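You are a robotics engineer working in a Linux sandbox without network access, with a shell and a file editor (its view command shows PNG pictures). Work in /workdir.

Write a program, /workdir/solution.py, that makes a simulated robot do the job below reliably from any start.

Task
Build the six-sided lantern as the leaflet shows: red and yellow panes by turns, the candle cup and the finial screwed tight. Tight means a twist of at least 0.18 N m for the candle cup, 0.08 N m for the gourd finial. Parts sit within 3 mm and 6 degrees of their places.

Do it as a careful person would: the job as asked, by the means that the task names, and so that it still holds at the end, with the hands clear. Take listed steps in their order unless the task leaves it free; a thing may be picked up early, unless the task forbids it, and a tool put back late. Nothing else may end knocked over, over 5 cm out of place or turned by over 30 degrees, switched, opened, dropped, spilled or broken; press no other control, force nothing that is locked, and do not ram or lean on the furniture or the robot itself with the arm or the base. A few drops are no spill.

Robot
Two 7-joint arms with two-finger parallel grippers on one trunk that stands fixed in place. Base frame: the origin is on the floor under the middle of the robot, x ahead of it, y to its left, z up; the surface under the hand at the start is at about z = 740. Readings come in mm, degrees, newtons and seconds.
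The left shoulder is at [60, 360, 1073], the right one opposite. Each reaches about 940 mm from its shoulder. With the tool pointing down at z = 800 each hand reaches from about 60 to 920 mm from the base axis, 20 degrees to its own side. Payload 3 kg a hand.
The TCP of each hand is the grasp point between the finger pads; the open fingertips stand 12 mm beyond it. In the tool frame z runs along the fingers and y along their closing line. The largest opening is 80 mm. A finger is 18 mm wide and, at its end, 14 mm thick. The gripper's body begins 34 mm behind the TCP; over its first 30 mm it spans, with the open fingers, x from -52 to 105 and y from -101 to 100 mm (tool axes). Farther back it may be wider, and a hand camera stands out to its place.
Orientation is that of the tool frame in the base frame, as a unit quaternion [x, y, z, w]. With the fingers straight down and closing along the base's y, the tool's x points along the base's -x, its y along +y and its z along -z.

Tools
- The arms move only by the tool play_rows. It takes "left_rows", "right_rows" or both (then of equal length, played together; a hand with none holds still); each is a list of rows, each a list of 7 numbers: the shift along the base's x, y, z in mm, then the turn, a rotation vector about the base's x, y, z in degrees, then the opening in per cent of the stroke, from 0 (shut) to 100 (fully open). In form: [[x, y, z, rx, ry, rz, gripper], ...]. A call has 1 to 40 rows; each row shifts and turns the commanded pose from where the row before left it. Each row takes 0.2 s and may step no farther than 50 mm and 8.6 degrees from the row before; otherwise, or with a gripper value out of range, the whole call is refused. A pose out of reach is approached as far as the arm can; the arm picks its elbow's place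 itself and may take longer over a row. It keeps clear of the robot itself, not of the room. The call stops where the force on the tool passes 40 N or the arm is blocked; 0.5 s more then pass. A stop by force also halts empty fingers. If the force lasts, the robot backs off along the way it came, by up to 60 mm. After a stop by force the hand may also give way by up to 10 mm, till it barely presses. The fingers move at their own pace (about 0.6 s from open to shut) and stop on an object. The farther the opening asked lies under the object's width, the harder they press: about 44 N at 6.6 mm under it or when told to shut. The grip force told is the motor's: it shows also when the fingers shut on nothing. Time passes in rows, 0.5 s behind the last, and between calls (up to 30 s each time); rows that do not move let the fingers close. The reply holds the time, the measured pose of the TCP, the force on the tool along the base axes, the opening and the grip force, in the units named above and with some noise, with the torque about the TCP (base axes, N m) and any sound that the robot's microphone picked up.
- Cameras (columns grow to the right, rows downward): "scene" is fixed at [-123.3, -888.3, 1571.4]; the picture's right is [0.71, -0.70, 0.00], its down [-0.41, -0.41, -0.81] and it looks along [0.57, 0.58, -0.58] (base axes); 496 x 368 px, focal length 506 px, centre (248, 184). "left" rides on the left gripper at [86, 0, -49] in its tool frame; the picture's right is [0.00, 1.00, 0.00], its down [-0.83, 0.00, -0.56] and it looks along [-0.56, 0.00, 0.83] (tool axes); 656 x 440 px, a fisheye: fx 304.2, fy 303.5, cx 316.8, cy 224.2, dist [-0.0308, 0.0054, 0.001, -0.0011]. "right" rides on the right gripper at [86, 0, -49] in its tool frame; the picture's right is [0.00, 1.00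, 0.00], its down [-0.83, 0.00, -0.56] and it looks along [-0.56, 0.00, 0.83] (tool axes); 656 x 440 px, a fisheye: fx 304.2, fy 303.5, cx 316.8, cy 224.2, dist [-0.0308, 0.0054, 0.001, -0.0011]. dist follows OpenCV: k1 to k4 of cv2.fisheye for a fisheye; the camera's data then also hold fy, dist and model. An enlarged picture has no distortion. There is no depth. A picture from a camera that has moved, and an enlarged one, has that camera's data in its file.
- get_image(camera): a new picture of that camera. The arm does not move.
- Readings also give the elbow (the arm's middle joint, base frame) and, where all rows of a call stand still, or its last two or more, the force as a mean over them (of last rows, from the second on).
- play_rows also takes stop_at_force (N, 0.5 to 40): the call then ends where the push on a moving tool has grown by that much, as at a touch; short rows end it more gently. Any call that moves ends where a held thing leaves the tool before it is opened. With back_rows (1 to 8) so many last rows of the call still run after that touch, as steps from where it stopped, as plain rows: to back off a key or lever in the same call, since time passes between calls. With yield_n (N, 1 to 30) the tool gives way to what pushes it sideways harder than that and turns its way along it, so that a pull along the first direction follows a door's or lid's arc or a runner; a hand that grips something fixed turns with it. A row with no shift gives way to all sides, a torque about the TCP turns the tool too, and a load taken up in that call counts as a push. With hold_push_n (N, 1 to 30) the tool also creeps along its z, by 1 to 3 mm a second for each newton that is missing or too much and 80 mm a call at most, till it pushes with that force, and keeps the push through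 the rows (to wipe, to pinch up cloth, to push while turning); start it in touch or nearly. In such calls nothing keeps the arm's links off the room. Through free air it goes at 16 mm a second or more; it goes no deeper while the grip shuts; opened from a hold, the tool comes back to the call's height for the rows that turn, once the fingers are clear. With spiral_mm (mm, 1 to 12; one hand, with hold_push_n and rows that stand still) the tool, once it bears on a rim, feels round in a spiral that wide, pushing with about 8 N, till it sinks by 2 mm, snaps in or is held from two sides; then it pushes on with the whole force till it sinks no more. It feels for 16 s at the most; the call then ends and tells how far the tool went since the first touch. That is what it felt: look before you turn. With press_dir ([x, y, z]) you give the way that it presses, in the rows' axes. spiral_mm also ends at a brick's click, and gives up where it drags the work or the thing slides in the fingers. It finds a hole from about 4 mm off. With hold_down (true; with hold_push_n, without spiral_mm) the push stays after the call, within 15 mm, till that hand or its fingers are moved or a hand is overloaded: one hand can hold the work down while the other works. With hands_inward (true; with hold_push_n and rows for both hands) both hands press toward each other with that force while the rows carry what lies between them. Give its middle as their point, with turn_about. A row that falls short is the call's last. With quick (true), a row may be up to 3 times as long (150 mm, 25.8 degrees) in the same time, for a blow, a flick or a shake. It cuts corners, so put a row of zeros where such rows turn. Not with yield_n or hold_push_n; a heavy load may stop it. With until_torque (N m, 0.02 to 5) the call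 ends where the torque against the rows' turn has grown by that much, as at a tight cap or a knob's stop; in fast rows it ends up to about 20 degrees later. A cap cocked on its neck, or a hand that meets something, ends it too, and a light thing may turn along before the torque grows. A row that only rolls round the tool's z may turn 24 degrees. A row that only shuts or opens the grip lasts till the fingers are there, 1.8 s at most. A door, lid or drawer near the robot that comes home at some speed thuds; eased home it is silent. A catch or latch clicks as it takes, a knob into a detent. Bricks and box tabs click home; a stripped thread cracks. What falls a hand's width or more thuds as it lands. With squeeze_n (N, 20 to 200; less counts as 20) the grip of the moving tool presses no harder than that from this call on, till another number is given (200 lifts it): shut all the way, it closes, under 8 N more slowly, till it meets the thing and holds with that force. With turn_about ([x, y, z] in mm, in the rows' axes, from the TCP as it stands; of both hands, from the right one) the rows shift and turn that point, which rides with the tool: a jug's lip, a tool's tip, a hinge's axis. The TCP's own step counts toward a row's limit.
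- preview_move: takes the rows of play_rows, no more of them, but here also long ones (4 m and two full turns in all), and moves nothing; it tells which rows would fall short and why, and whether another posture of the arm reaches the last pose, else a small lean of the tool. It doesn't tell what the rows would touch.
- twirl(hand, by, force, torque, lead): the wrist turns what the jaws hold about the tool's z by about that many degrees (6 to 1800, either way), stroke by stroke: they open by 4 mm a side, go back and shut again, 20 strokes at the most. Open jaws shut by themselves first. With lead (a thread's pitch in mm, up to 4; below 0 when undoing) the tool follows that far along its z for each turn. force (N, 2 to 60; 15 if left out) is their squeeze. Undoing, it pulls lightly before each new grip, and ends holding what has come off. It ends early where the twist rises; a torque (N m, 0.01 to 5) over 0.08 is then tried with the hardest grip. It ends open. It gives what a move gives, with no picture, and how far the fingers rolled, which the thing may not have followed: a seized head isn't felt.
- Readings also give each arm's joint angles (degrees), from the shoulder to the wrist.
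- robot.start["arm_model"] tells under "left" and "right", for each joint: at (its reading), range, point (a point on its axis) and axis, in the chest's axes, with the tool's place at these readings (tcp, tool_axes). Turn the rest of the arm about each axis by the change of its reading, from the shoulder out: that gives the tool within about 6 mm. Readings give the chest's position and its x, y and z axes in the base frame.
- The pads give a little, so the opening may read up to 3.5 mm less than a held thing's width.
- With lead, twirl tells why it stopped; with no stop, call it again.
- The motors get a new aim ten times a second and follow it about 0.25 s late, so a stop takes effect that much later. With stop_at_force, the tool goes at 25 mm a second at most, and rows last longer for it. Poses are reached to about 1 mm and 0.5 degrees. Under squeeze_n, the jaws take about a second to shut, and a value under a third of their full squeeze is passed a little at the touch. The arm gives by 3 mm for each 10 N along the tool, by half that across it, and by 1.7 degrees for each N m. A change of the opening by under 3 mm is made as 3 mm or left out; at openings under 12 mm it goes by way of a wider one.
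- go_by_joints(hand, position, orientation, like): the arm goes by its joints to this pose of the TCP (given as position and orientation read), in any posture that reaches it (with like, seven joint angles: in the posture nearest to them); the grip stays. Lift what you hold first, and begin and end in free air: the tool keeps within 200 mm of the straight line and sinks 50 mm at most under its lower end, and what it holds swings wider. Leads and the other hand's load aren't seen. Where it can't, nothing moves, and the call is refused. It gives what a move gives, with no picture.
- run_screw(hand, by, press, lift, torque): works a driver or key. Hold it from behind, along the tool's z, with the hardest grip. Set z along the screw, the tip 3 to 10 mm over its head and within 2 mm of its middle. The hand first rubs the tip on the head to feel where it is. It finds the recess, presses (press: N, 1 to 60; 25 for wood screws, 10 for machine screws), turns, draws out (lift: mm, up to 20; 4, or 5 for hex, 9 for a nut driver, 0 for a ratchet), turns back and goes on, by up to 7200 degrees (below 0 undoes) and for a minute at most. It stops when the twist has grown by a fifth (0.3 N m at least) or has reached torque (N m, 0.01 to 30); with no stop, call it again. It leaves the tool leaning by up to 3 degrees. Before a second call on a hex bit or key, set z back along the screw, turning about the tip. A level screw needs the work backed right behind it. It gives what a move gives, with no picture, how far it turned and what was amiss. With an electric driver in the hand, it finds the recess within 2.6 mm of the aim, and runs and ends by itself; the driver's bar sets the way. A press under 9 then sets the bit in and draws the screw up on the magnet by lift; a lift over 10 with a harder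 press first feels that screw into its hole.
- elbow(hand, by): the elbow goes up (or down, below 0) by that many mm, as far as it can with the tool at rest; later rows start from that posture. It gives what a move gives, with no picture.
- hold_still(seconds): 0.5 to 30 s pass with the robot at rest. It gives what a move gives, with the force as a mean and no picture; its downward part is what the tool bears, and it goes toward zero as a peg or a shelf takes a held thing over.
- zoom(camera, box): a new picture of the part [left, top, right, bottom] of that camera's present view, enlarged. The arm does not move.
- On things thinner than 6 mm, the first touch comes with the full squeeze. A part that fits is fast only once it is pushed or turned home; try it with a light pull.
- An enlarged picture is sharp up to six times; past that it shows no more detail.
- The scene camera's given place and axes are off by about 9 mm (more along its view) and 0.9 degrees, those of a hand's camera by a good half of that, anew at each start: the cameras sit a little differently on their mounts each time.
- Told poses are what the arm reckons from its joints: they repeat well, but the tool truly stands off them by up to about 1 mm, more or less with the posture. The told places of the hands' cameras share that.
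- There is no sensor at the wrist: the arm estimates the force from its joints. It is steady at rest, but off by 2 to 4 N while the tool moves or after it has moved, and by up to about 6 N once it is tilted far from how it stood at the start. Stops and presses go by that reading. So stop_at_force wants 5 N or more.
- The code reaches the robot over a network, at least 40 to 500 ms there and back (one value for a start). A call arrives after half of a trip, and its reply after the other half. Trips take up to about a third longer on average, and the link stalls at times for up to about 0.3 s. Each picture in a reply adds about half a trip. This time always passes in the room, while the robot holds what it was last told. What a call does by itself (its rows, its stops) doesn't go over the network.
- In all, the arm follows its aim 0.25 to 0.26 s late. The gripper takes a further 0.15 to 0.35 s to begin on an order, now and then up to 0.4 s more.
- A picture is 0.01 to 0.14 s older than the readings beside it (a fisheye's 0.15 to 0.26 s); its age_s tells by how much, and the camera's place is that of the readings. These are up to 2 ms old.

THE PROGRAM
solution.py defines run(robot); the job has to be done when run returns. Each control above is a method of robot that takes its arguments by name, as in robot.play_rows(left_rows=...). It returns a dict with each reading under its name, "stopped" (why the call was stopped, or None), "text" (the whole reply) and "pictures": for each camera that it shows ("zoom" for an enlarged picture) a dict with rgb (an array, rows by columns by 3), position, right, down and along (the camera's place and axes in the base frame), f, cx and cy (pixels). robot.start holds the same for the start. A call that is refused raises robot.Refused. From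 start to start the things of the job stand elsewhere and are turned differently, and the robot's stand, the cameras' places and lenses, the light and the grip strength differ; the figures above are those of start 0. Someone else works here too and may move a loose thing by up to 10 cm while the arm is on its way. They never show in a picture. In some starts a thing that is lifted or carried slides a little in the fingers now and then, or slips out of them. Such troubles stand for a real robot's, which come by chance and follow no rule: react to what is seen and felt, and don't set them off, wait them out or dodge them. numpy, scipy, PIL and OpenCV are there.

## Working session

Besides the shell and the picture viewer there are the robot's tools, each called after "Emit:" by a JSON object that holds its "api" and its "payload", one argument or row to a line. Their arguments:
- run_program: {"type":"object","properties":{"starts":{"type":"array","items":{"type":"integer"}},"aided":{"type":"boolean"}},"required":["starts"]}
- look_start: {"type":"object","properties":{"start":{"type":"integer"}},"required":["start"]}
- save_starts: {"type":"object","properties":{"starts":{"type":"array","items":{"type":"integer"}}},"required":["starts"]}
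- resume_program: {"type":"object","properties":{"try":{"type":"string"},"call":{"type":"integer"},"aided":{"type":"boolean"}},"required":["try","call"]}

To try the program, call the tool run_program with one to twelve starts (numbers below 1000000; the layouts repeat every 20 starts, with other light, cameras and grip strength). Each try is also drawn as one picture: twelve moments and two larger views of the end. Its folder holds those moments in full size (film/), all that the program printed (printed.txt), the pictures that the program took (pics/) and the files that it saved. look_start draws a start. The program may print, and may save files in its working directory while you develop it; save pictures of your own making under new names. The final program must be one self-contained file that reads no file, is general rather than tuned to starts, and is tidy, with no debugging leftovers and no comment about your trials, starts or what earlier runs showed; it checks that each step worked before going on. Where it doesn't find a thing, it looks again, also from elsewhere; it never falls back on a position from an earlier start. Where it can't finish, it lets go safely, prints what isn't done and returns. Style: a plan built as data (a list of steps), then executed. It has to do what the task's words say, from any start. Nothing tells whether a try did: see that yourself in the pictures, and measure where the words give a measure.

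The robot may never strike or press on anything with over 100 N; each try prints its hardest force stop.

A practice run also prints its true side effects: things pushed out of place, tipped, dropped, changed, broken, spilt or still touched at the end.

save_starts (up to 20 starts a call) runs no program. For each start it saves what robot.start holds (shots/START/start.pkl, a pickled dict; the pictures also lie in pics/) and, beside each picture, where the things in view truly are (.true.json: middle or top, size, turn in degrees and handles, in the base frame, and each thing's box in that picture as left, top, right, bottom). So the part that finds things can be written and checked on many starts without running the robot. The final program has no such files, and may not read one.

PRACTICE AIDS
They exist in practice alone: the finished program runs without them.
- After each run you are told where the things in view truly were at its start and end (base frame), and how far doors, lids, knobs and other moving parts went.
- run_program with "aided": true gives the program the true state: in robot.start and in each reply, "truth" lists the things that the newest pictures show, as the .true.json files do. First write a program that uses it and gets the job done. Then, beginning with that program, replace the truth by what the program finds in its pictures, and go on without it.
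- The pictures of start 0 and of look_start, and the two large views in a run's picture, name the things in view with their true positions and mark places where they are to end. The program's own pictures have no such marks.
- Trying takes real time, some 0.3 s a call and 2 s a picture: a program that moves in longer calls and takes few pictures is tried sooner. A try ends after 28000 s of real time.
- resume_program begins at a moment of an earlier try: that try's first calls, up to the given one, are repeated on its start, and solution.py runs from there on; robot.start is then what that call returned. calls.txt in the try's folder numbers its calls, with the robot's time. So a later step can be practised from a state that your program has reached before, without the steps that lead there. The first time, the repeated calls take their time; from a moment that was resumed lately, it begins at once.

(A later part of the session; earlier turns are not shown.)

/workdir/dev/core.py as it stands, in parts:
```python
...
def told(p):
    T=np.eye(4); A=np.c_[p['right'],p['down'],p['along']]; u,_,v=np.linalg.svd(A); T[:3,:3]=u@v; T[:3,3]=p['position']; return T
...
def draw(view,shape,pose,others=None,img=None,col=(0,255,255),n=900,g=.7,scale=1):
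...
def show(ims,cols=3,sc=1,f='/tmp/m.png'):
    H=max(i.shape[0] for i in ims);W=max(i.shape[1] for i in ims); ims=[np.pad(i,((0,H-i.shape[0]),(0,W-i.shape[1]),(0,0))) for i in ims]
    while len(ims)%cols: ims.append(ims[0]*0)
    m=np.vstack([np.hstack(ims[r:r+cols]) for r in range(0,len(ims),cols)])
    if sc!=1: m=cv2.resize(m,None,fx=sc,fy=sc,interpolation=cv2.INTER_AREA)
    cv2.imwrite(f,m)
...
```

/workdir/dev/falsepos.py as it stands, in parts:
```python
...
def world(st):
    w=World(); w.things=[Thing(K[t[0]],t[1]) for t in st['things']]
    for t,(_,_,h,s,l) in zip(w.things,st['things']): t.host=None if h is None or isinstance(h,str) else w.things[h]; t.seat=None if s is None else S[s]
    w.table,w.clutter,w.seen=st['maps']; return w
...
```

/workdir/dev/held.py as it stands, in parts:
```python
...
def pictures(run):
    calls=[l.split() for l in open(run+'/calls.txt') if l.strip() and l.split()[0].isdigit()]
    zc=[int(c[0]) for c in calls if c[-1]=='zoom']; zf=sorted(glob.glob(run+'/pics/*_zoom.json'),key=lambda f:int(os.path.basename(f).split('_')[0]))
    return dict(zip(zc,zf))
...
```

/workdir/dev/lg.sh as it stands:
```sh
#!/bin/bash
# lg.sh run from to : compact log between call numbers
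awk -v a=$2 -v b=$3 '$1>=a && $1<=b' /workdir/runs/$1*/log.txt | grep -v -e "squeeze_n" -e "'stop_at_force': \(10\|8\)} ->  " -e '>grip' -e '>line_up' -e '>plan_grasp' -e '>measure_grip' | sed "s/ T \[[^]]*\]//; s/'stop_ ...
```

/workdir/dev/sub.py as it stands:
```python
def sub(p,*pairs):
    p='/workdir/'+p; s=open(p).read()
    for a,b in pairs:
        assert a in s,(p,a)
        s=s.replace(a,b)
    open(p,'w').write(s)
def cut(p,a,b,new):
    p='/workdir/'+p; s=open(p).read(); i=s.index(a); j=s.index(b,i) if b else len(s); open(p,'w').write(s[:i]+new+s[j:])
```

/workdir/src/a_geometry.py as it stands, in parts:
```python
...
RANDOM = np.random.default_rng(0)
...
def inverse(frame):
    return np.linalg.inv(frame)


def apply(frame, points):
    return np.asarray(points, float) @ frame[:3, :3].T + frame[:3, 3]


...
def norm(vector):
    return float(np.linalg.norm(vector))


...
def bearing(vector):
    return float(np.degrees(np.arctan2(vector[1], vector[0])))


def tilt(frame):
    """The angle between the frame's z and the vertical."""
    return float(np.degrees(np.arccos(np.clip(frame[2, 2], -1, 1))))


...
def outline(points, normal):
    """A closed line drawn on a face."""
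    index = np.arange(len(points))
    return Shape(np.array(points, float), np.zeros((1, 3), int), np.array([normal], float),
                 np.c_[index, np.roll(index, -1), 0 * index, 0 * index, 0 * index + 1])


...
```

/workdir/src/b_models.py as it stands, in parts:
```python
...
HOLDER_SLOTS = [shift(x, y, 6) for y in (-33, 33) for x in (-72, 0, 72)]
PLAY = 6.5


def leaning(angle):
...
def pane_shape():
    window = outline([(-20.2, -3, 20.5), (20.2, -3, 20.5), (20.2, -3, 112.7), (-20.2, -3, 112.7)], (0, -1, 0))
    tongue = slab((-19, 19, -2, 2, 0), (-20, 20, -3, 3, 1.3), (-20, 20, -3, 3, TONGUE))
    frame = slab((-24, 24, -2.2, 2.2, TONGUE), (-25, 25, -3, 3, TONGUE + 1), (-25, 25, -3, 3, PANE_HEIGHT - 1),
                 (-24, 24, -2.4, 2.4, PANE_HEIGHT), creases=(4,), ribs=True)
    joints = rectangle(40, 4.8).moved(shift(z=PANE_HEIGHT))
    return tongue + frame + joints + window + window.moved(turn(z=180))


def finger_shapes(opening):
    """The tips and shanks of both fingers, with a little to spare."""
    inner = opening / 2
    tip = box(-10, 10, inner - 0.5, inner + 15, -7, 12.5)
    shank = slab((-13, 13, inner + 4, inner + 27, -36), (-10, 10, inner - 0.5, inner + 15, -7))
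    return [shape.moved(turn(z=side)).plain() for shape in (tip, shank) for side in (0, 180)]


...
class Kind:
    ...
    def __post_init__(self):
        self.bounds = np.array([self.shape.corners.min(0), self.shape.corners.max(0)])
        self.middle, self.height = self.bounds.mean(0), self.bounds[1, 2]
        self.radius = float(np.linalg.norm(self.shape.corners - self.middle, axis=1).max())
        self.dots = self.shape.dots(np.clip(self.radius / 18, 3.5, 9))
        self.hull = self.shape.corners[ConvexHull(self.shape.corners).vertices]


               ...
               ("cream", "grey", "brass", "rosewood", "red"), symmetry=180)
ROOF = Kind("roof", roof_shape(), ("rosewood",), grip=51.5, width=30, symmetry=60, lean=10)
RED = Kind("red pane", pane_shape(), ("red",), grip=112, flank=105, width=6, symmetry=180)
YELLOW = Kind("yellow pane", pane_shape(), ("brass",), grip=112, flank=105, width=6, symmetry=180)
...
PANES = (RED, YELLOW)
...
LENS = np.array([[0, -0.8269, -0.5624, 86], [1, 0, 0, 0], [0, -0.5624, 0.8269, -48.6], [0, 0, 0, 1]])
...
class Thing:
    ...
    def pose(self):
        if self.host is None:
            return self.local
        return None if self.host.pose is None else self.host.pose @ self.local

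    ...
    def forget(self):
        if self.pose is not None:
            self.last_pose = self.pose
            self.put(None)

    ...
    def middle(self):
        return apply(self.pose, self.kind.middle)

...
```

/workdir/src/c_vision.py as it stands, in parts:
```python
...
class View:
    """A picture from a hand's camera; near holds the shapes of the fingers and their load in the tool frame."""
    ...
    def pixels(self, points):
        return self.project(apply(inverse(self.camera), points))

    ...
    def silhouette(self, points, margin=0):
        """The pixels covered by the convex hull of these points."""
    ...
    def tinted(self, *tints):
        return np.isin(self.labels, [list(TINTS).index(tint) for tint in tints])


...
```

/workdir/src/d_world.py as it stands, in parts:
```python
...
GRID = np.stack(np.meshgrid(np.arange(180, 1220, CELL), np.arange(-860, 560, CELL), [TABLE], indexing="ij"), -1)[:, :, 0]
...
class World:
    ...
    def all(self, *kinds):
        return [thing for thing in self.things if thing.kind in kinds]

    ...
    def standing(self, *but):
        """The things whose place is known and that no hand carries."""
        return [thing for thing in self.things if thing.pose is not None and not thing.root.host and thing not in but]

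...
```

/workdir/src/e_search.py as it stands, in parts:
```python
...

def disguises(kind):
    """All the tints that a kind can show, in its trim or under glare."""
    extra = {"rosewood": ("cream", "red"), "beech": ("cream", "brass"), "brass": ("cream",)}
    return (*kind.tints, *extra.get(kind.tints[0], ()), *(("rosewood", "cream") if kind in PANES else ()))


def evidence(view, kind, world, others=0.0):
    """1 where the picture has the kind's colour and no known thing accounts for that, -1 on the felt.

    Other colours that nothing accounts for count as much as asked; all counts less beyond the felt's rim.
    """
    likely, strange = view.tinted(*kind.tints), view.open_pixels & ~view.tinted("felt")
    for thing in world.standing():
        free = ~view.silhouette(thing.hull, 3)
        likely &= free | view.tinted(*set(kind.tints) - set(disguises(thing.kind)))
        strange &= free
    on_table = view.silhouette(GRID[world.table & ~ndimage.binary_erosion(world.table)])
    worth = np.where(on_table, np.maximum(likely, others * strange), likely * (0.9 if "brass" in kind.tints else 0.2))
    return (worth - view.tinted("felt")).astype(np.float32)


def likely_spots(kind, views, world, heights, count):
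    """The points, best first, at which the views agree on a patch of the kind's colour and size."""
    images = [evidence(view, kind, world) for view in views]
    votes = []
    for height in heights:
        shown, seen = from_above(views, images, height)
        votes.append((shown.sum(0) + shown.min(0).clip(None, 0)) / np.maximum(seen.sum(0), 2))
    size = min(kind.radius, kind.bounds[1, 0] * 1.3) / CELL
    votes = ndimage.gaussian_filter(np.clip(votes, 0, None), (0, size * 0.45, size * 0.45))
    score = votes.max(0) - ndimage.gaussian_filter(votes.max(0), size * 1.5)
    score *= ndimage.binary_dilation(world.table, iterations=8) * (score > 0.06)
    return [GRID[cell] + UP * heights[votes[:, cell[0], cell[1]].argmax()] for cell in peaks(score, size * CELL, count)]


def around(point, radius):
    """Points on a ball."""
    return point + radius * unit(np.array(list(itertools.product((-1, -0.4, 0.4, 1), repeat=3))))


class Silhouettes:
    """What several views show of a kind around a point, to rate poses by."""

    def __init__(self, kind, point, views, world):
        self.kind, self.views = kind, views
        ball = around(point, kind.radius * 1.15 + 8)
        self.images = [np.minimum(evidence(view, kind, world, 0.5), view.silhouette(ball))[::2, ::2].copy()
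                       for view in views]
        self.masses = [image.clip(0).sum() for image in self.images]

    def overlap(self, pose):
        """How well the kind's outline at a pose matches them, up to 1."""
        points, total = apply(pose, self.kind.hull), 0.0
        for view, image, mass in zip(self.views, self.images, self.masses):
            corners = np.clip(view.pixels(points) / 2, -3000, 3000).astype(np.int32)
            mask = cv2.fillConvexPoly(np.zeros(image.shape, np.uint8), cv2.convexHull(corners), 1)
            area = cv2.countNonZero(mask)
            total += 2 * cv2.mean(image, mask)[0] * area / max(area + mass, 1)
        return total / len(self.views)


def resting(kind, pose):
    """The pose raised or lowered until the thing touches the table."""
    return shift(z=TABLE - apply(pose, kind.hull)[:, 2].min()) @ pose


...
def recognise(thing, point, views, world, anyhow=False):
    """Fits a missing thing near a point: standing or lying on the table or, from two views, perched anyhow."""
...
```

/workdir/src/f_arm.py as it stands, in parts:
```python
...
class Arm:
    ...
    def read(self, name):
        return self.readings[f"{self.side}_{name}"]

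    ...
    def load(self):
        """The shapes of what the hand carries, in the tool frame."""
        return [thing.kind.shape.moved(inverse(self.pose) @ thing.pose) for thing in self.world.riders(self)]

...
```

View /tmp/m.png

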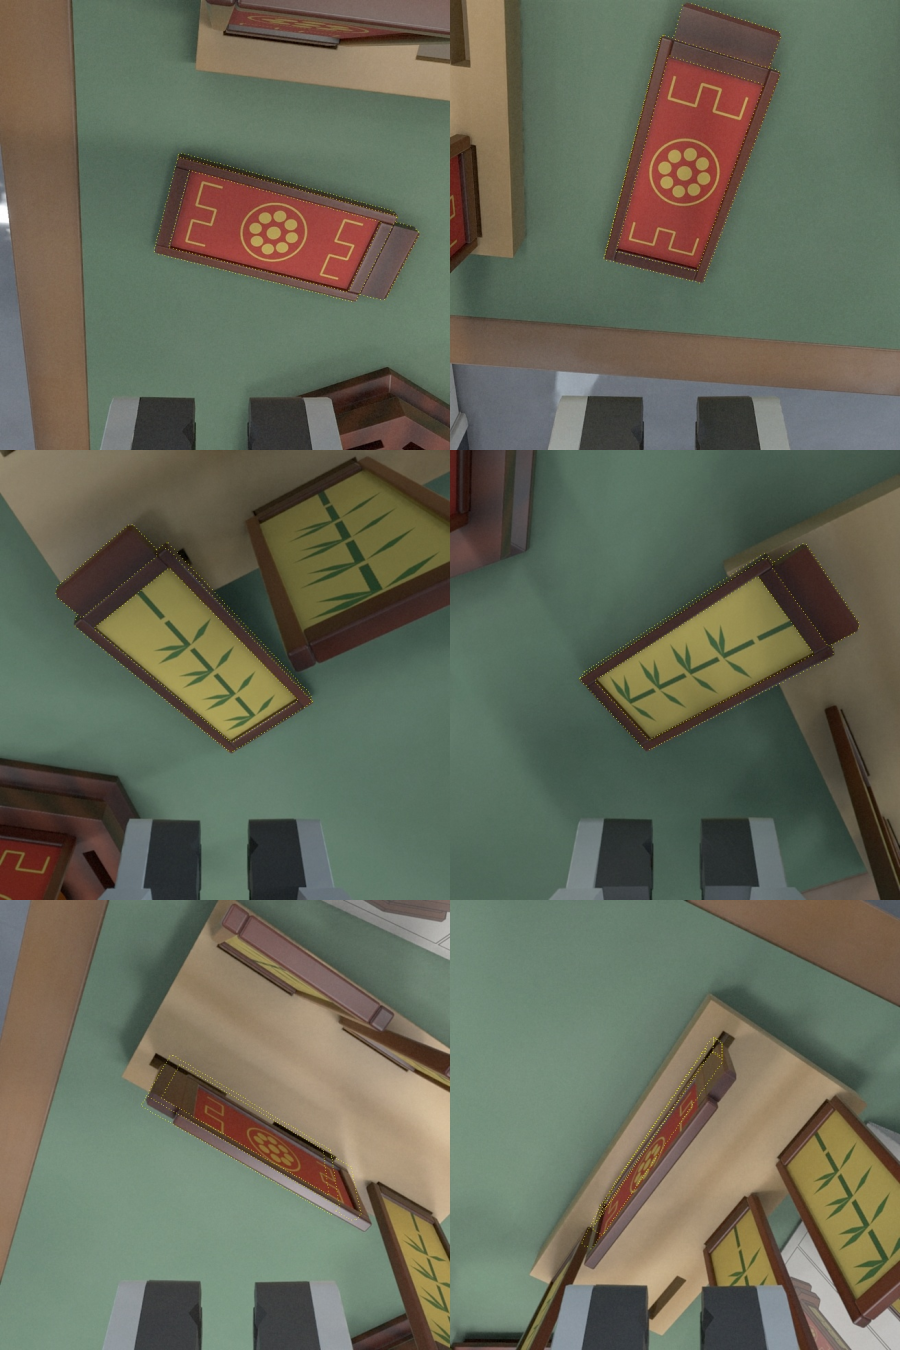

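```bash
cd /workdir && for s in 103 106 108; do echo == $s; grep -E '!!|= grasp|#### step' runs/025_start$s/log.txt | grep -B3 -A1 slipped | sed 's/  */ /g' | cut -c1-130; done; W=200 dev/lg.sh 025_start108 285 362 | grep -v -e '>check' -e fits | cut -c1-170 | head -40
```

```text
== 103
 267 452.8 = grasp right tool [ 581.4 -475.9 784.3] z [0.0, -0.0, -1.0] yaw -24 in part [ 0. 0. 44.] w 22 46 merit 30
 288 493.4 #### step 6 stand red pane 1 in its slot
 289 493.4 = grasp right tool [697.8 22.3 858. ] z [0.0, 0.0, -1.0] yaw 89 in part [ 0. 0. 112.] w 6 44.05 merit 23
 303 517.0 !! line_up the red pane slipped out of the fingers
 315 541.8 !! plan_grasp there is no way to take the red pane
== 106
 302 521.4 = grasp right tool [548.5 139.5 857.5] z [-0.0, 0.0, -1.0] yaw 93 in part [ 0. 0. 112.] w 6 44.05 merit 23
 329 568.1 #### step 9 stand yellow pane 1 in its slot
 330 568.1 = grasp right tool [556.5 -4.2 857.1] z [-0.0, 0.0, -1.0] yaw 93 in part [ 0. 0. 112.] w 6 44.05 merit 30
 340 586.3 !! line_up the yellow pane slipped out of the fingers
 352 610.9 !! plan_grasp there is no way to take the yellow pane
== 108
 222 453.8 = grasp left tool [642.8 185.8 857.9] z [-0.0, -0.0, -1.0] yaw -99 in part [ 0. 0. 112.] w 6 44.05 merit 23
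 246 494.9 #### step 8 stand red pane 3 in its slot
 247 494.9 = grasp left tool [653.3 257.1 858.1] z [-0.0, -0.0, -1.0] yaw -99 in part [ -0. 0. 112.] w 6 44.05 merit 23
 258 515.7 !! line_up the red pane slipped out of the fingers
 272 542.8 = grasp left tool [530.2 303.7 755.5] z [0.05, -0.71, -0.71] yaw 94 in part [ 0. 12.6 105. ] w 50.0 74.0 merit 4
 286 578.1 !! insert the left hand did not arrive: out of reach
 309 617.9 = grasp left tool [498.1 261.3 755.5] z [-0.63, -0.33, -0.71] yaw 28 in part [ -0. 12.5 105. ] w 50.0 74.0 merit 13
 364 705.9 !! insert the red pane slipped out of the fingers
 370 718.5 !! confirm the red pane is not at its seat
 286 578.1 !! insert the left hand did not arrive: out of reach
 286 578.1 >recover 
 287 580.2 play 6 {saf: 20} -> [640.8 261.5 900.9] yaw -10 F [-0.9, -0.9, -2.6] w 49.7
 287 580.2 >set_down 
 287 580.2 >insert red pane
 288 580.2 preview left hand would fall short: row 4 (row 4: joint 3, 6 at its end (1 is at the shoulder); short by 28.0 mm and 0.0 degrees; another posture of the arm re
 289 580.2 preview left hand would fall short: row 4 (row 4: joint 3, 6 at its end (1 is at the shoulder); short by 28.0 mm and 0.0 degrees; another posture of the arm re
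 290 580.2 preview left hand would fall short: row 4 (row 4: joint 3, 6 at its end (1 is at the shoulder); short by 28.0 mm and 0.0 degrees; another posture of the arm re
 290 580.2 >insert red pane
 290 580.2 >insert red pane
 290 580.2 >plan_resting red pane
 291 580.2 preview left hand would fall short: row 2, 3, 4 (row 2: joint 1, 3, 6 at its end (1 is at the shoulder); short by 59.0 mm and 42.0 degrees; another posture of 
 292 580.2 preview left hand would fall short: row 2, 3, 4 (row 2: joint 1, 3, 6 at its end (1 is at the shoulder); short by 55.0 mm and 43.0 degrees; another posture of 
 293 580.2 preview left hand would fall short: row 2, 3, 4, 5 (row 2: joint 6, 7 at its end (1 is at the shoulder); short by 40.0 mm and 26.0 degrees; another posture of 
 296 592.2 play 10 {saf: 6} -> row 10 (left force changed by as much as was [500.2 262. 755. ] yaw 28 F [-1.2, 0.0, 0.9] w 49.7
 298 596.0 >mount red pane
 298 596.0 >take red pane red pane
 298 596.0 >search red pane
 304 610.1 >examine [488. 252. 744.] 
 308 617.9 recognise red pane False 0.77 [405.2 212.4 743.1] tilt 90.0 yaw 117.8
 308 617.9 recognise red pane True 0.65 [406.1 211.9 746. ] tilt 89.5 yaw -62.1
 308 617.9 = red pane [405.2 212.4 743.1] tilt 90.0 yaw 117.8 | err [-1.2 1.1 0.1] true [459.0, 239.0, 743.0] tilt 90 yaw -61.0
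 309 617.9 = grasp left tool [498.1 261.3 755.5] z [-0.63, -0.33, -0.71] yaw 28 in part [ -0. 12.5 105. ] w 50.0 74.0 merit 13
 312 626.7 = red pane [407.2 212.3 742.5] tilt 90.0 yaw 118.1 | err [ 0.7 1.3 -0.5] true [459.0, 239.0, 743.0] tilt 90 yaw -61.0
 318 638.2 play 4 {saf: 7} -> [500.1 262.5 755.3] yaw 28 F [-1.0, 0.7, 3.3] w 73.6
 320 642.4 play 5 {saf: 25} -> [499.7 262.5 776.7] yaw 28 F [-0.3, 0.5, 0.6] w 49.7
 320 642.4 >insert red pane
 320 642.4 >set_down 
 320 642.4 >insert red pane
 323 648.6 = in hand [ -0.6 13.6 105.3] [-35.4 36. -84.9] pose [653.5 260.4 832.1] tilt 0.5 yaw 80.5 | err [1. 1.5 2.6] true [653.0, 259.0, 889.0] tilt 1 yaw -100.0
 324 648.6 = holder [674.2 183.8 739.8] tilt 0.0 yaw -99.5 | err [ 0.2 2.8 -0.2] true [674.0, 181.0, 750.0] tilt 0 yaw -98.0
 328 657.9 play 15 {saf: 7} -> row 11 (left force changed by as much as was [640.2 261.7 852.9] yaw -10 F [-0.2, -1.4, -2.7] w 49.7
 329 661.0 play 11 {saf: 20} -> [640.3 261.4 844.1] yaw -10 F [0.7, 0.5, 15.2] w 49.7
 334 666.6 = in hand [-0.7 13.6 96.5] [-36.1 36.1 -84.4] pose [653.1 261.6 841.1] tilt 0.7 yaw 80.2 | err [1.7 1.3 1.6] true [652.0, 260.0, 899.0] tilt 1 yaw -100.0
 335 666.6 = holder [674.1 184.9 739.6] tilt 0.0 yaw -99.7 | err [ 0.1 2.9 -0.4] true [674.0, 182.0, 750.0] tilt 0 yaw -99.0
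 338 670.0 = in hand [-0.7 13.6 96.5] [-36.1 36.1 -84.4] pose [652.8 261.4 833.2] tilt 0.3 yaw 80.2 | err [0.8 1. 1.7] true [652.0, 260.0, 891.0] tilt 1 yaw -100.0
 339 670.0 = holder [674.2 184.8 739.5] tilt 0.0 yaw -99.7 | err [ 0.2 2.8 -0.5] true [674.0, 182.0, 750.0] tilt 0 yaw -99.0
 343 679.3 play 15 {saf: 7} -> row 10 (left force changed by as much as was [640.4 262.8 844.3] yaw -9 F [1.7, -0.6, -1.6] w 49.7
 344 682.5 play 12 {saf: 20} -> [640.7 262.1 835.4] yaw -9 F [0.1, -0.3, 15.6] w 49.7
 349 688.1 = in hand [-0.7 13.2 87.8] [-36.9 35.7 -84.1] pose [653.5 262. 841.6] tilt 0.7 yaw 80.5 | err [1.5 1.3 2.1] true [652.0, 260.0, 899.0] tilt 0 yaw -99.0
```

```bash
cd /workdir && python - <<'E'
exec(open('dev/sub.py').read())
sub('src/b_models.py',("""        self.hull = self.shape.corners[ConvexHull(self.shape.corners).vertices]
""","""        self.hull = self.shape.corners[ConvexHull(self.shape.corners).vertices]
"""),
("grip=51.5, width=30,","grip=51.5, flank=51.5, width=30,"),
("""PLAY = 6.5
""","""PLAY = 6.5
WINDOW = np.array([(-20.2, 0, 20.5), (20.2, 0, 20.5), (20.2, 0, 112.7), (-20.2, 0, 112.7)])
"""),
("""    window = outline([(-20.2, -3, 20.5), (20.2, -3, 20.5), (20.2, -3, 112.7), (-20.2, -3, 112.7)], (0, -1, 0))
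""","""    window = outline(WINDOW - (0, 3, 0), (0, -1, 0))
"""))
cut('src/e_search.py',"def disguises(kind):","def likely_spots",'''def disguises(kind):
    """The tints that a kind can show besides its own, in its trim or under glare."""
    extra = {"rosewood": ("cream", "red"), "beech": ("cream", "brass"), "brass": ("cream",)}
    return (*extra.get(kind.tints[0], ()), *(("rosewood", "cream") if kind in PANES else ()))


def evidence(view, kind, world, others=0.0):
    """1 where the picture has the kind's colour and no known thing accounts for that, -1 on the felt.

    Other colours that nothing accounts for count as much as asked; all counts less beyond the felt's rim.
    """
    likely, strange = view.tinted(*kind.tints).astype(np.float32), view.open_pixels & ~view.tinted("felt")
    for thing in world.standing():
        known = view.silhouette(thing.hull, 3)
        likely[known & view.tinted(*thing.kind.tints)] = 0
        likely[known & view.tinted(*disguises(thing.kind))] *= 0.6
        strange &= ~known
    on_table = view.silhouette(GRID[world.table & ~ndimage.binary_erosion(world.table)])
    worth = np.where(on_table, np.maximum(likely, others * strange), likely * (0.9 if "brass" in kind.tints else 0.2))
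    return (worth - view.tinted("felt")).astype(np.float32)


''')
sub('src/e_search.py',("""        self.kind, self.views = kind, views
        ball = around(point, kind.radius * 1.15 + 8)
        self.images = [np.minimum(evidence(view, kind, world, 0.5), view.silhouette(ball))[::2, ::2].copy()
                       for view in views]
""","""        self.views, self.patch = views, WINDOW if kind in PANES else kind.hull
        ball, others = around(point, kind.radius * 1.15 + 8), 0.0 if kind in PANES else 0.5
        self.images = [np.minimum(evidence(view, kind, world, others), view.silhouette(ball))[::2, ::2].copy()
                       for view in views]
"""),
("""        \"\"\"How well the kind's outline at a pose matches them, up to 1.\"\"\"
        points, total = apply(pose, self.kind.hull), 0.0""","""        \"\"\"How well the outline of the kind's coloured part at a pose matches them, up to 1.\"\"\"
        points, total = apply(pose, self.patch), 0.0"""))
E
cat > /tmp/t4.py <<'E'
exec(open('/workdir/dev/falsepos.py').read().split("if __name__=='__main__':\n  for")[0])
cases=[('023_start48',8,1,RED,(650,257),[(244,(477,114,743)),(312,(460,219,743)),(373,(686,252,809)),(420,(491,216,743))]),
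('025_start103',6,0,RED,(698,22),[(315,(612,76,743))]),('025_start106',9,0,YELLOW,(556,-4),[(352,(660,2,758))]),('025_start108',8,1,RED,(653,257),[(380,(645,217,785))])]
ims=[]
for run,step,side,kind,xy,L in cases:
  run='/workdir/runs/'+run; z=pictures(run); st=pickle.load(open(run+'/state_%02d.pkl'%step,'rb')); w=world(st); a=st['arms'][side]
  pane=min([t for t in w.all(kind) if t.stowed],key=lambda t:norm(t.middle[:2]-xy)); pane.forget()
  for n,true in L:
    cs=sorted(c for c in z if c<=n)[-2:]; views=[]
    for c in cs:
        p=load(z[c]); views.append(View(p,told(p)@inverse(LENS),a[0],finger_shapes(30),a[2]))
    print(run[-3:],n,end=' ')
    for anyhow in (False,True,True):
        t=time.time(); f=recognise(pane,np.array(true)+RANDOM.normal(0,5,3),views,w,anyhow)
        print(anyhow,'%.2f'%f.support,'err',(apply(f.pose,RED.middle)-true).round(1),'tilt %.0f'%tilt(f.pose),'top %.0f'%bearing(f.pose[:3,2]),'%.0fs'%(time.time()-t), end=' | ')
    print()
    if n in (373,380):
        S=Silhouettes(kind,np.array(true,float),views,w)
        for v,e in zip(views,S.images): ims+=[cv2.resize(draw(v,RED.shape,f.pose),(400,400)),cv2.resize(cv2.cvtColor(((e+1)*127).astype('u1'),cv2.COLOR_GRAY2BGR),(400,400))]
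show(ims,cols=4,sc=.75)
E
python /tmp/t4.py
```

```text
t48 244 False 0.85 err [-1.1  0.7 -2.7] tilt 90 top -179 1s | True 0.84 err [-1.2  0.7 -3. ] tilt 89 top -180 2s | True 0.85 err [-1.3  0.7 -2.9] tilt 89 top -180 1s | 
t48 312 False 0.84 err [-1.6  0.  -1.2] tilt 90 top 116 1s | True 0.80 err [-1.9 -0.2 -2. ] tilt 89 top 116 1s | True 0.81 err [-1.8 -0.3 -2. ] tilt 89 top 116 1s | 
t48 373 False 0.36 err [-12. -28. -66.] tilt 90 top 82 0s | True 0.72 err [-0.2 -0.7 -0.1] tilt 143 top 172 1s | True 0.72 err [-0.2 -0.7 -0.1] tilt 143 top 172 1s | 
t48 420 False 0.75 err [ 1.  14.2 -0.8] tilt 90 top -101 1s | True 0.70 err [-1.8 15.2  7.1] tilt 91 top -101 1s | True 0.71 err [-1.8 15.2  7.1] tilt 91 top -101 1s | Traceback (most recent call last):
  File "/tmp/t4.py", line 6, in <module>
    run='/workdir/runs/'+run; z=pictures(run); st=pickle.load(open(run+'/state_%02d.pkl'%step,'rb')); w=world(st); a=st['arms'][side]
                                                                                                        ~~~~~^^^^
  File "<string>", line 5, in world
TypeError: 'Silhouettes' object is not subscriptable
```

```bash
cd /workdir && sed -i 's/S=Silhouettes/SS=Silhouettes/; s/S.images/SS.images/; s/if n in (373,380)/if n in (420,380)/' /tmp/t4.py && python /tmp/t4.py | tail -4
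```

```text
t48 420 False 0.75 err [ 1.  14.2 -0.8] tilt 90 top -101 1s | True 0.70 err [-1.8 15.2  7.1] tilt 91 top -101 1s | True 0.71 err [-1.8 15.2  7.1] tilt 91 top -101 1s | 
103 315 False 1.01 err [-0.3 -0.5  0.7] tilt 90 top 80 1s | True 0.96 err [-0.2 -0.5  1. ] tilt 90 top 80 1s | True 0.95 err [-0.2 -0.5  1.1] tilt 90 top 80 1s | 
106 352 False 0.46 err [ -2.2   3.1 -14.4] tilt 90 top 11 1s | True 0.90 err [ 0.2 -0.  -1.8] tilt 104 top 15 1s | True 0.89 err [ 0.2 -0.  -1.8] tilt 104 top 15 1s | 
108 380 False 0.11 err [  2.4 -31.9 -42. ] tilt 90 top 80 0s | True 0.66 err [-1.1 -0.6  3.1] tilt 90 top -101 1s | True 0.66 err [-1.1 -0.6  3.1] tilt 90 top -101 1s | 
```

View /tmp/m.png

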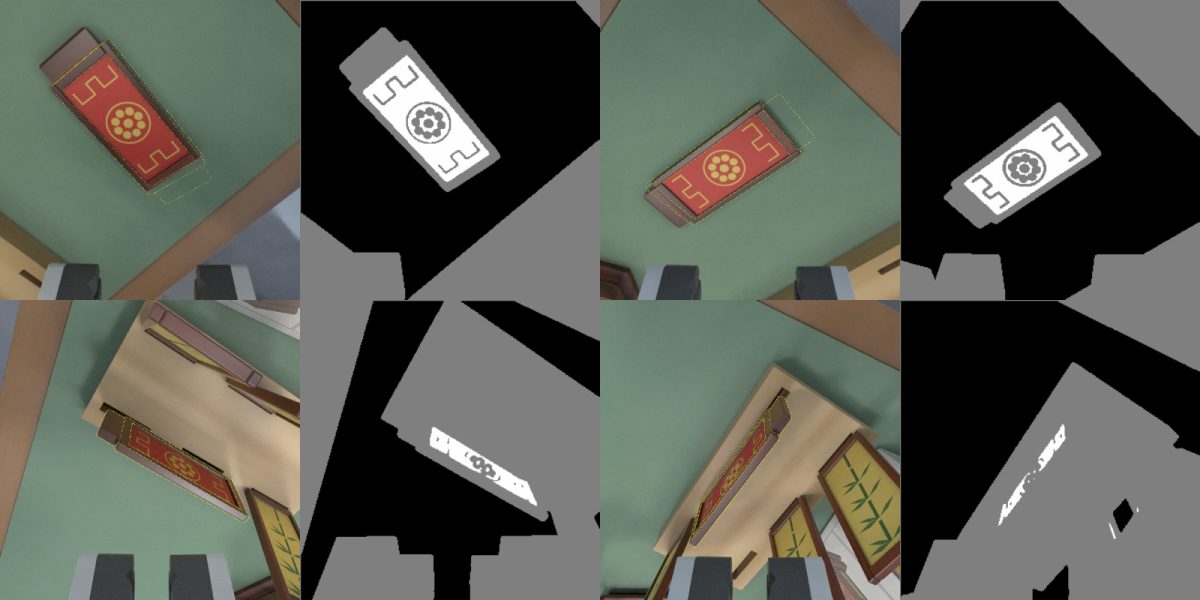

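```bash
cd /workdir && python - <<'E'
exec(open('dev/sub.py').read())
cut('src/e_search.py',"class Silhouettes:","def resting",'''class Silhouettes:
    """What several views show of a kind around a point, to rate poses by: its outline, and a pane's window too."""

    def __init__(self, kind, point, views, world):
        ball, self.layers = around(point, kind.radius * 1.15 + 8), []
        for view, (points, others) in itertools.product(views, [(kind.hull, 0.5)] + [(WINDOW, 0.0)] * (kind in PANES)):
            image = np.minimum(evidence(view, kind, world, others), view.silhouette(ball))[::2, ::2].copy()
            self.layers.append((view, points, image, image.clip(0).sum()))

    def overlap(self, pose):
        """How well the kind at a pose matches them, up to 1."""
        total = 0.0
        for view, points, image, mass in self.layers:
            corners = np.clip(view.pixels(apply(pose, points)) / 2, -3000, 3000).astype(np.int32)
            mask = cv2.fillConvexPoly(np.zeros(image.shape, np.uint8), cv2.convexHull(corners), 1)
            area = cv2.countNonZero(mask)
            total += 2 * cv2.mean(image, mask)[0] * area / max(area + mass, 1)
        return total / len(self.layers)


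''')
E
sed -i 's/    if n in (420,380):/    if 0:/; /^show/d' /tmp/t4.py; python /tmp/t4.py
```

```text
t48 244 False 0.83 err [-1.1  0.7 -2.7] tilt 90 top -179 1s | True 0.83 err [-1.2  0.7 -3. ] tilt 89 top -180 1s | True 0.83 err [-1.2  0.7 -3. ] tilt 89 top -180 2s | 
t48 312 False 0.84 err [-1.6  0.1 -0.9] tilt 90 top 116 1s | True 0.79 err [-1.9 -0.2 -2. ] tilt 89 top 116 1s | True 0.80 err [-1.8 -0.3 -2. ] tilt 89 top 116 1s | 
t48 373 False 0.28 err [  5.   -4.3 -66.2] tilt 90 top 171 0s | True 0.64 err [ -8.8   0.6 -11.4] tilt 37 top -8 1s | True 0.64 err [ -8.8   0.6 -11.4] tilt 37 top -8 1s | 
t48 420 False 0.74 err [-1.8  0.3 -0.7] tilt 90 top 79 1s | True 0.66 err [-4.5  1.3  7. ] tilt 89 top 79 1s | True 0.66 err [-4.4  1.3  6.9] tilt 89 top 79 1s | 
103 315 False 0.99 err [-0.3 -0.5  0.7] tilt 90 top 80 1s | True 0.94 err [-0.2 -0.5  1. ] tilt 90 top 80 1s | True 0.94 err [-0.2 -0.5  1. ] tilt 90 top 80 2s | 
106 352 False 0.42 err [ -2.3   3.  -14.3] tilt 90 top 11 1s | True 0.80 err [ 0.1  0.1 -1.5] tilt 104 top 15 2s | True 0.80 err [ 0.1  0.1 -1.5] tilt 104 top 15 1s | 
108 380 False 0.11 err [  3.3 -26.9 -42. ] tilt 90 top 80 0s | True 0.53 err [-1.1 -0.6  3.1] tilt 90 top -101 1s | True 0.54 err [-1.1 -0.6  3.1] tilt 90 top -101 1s | 
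```

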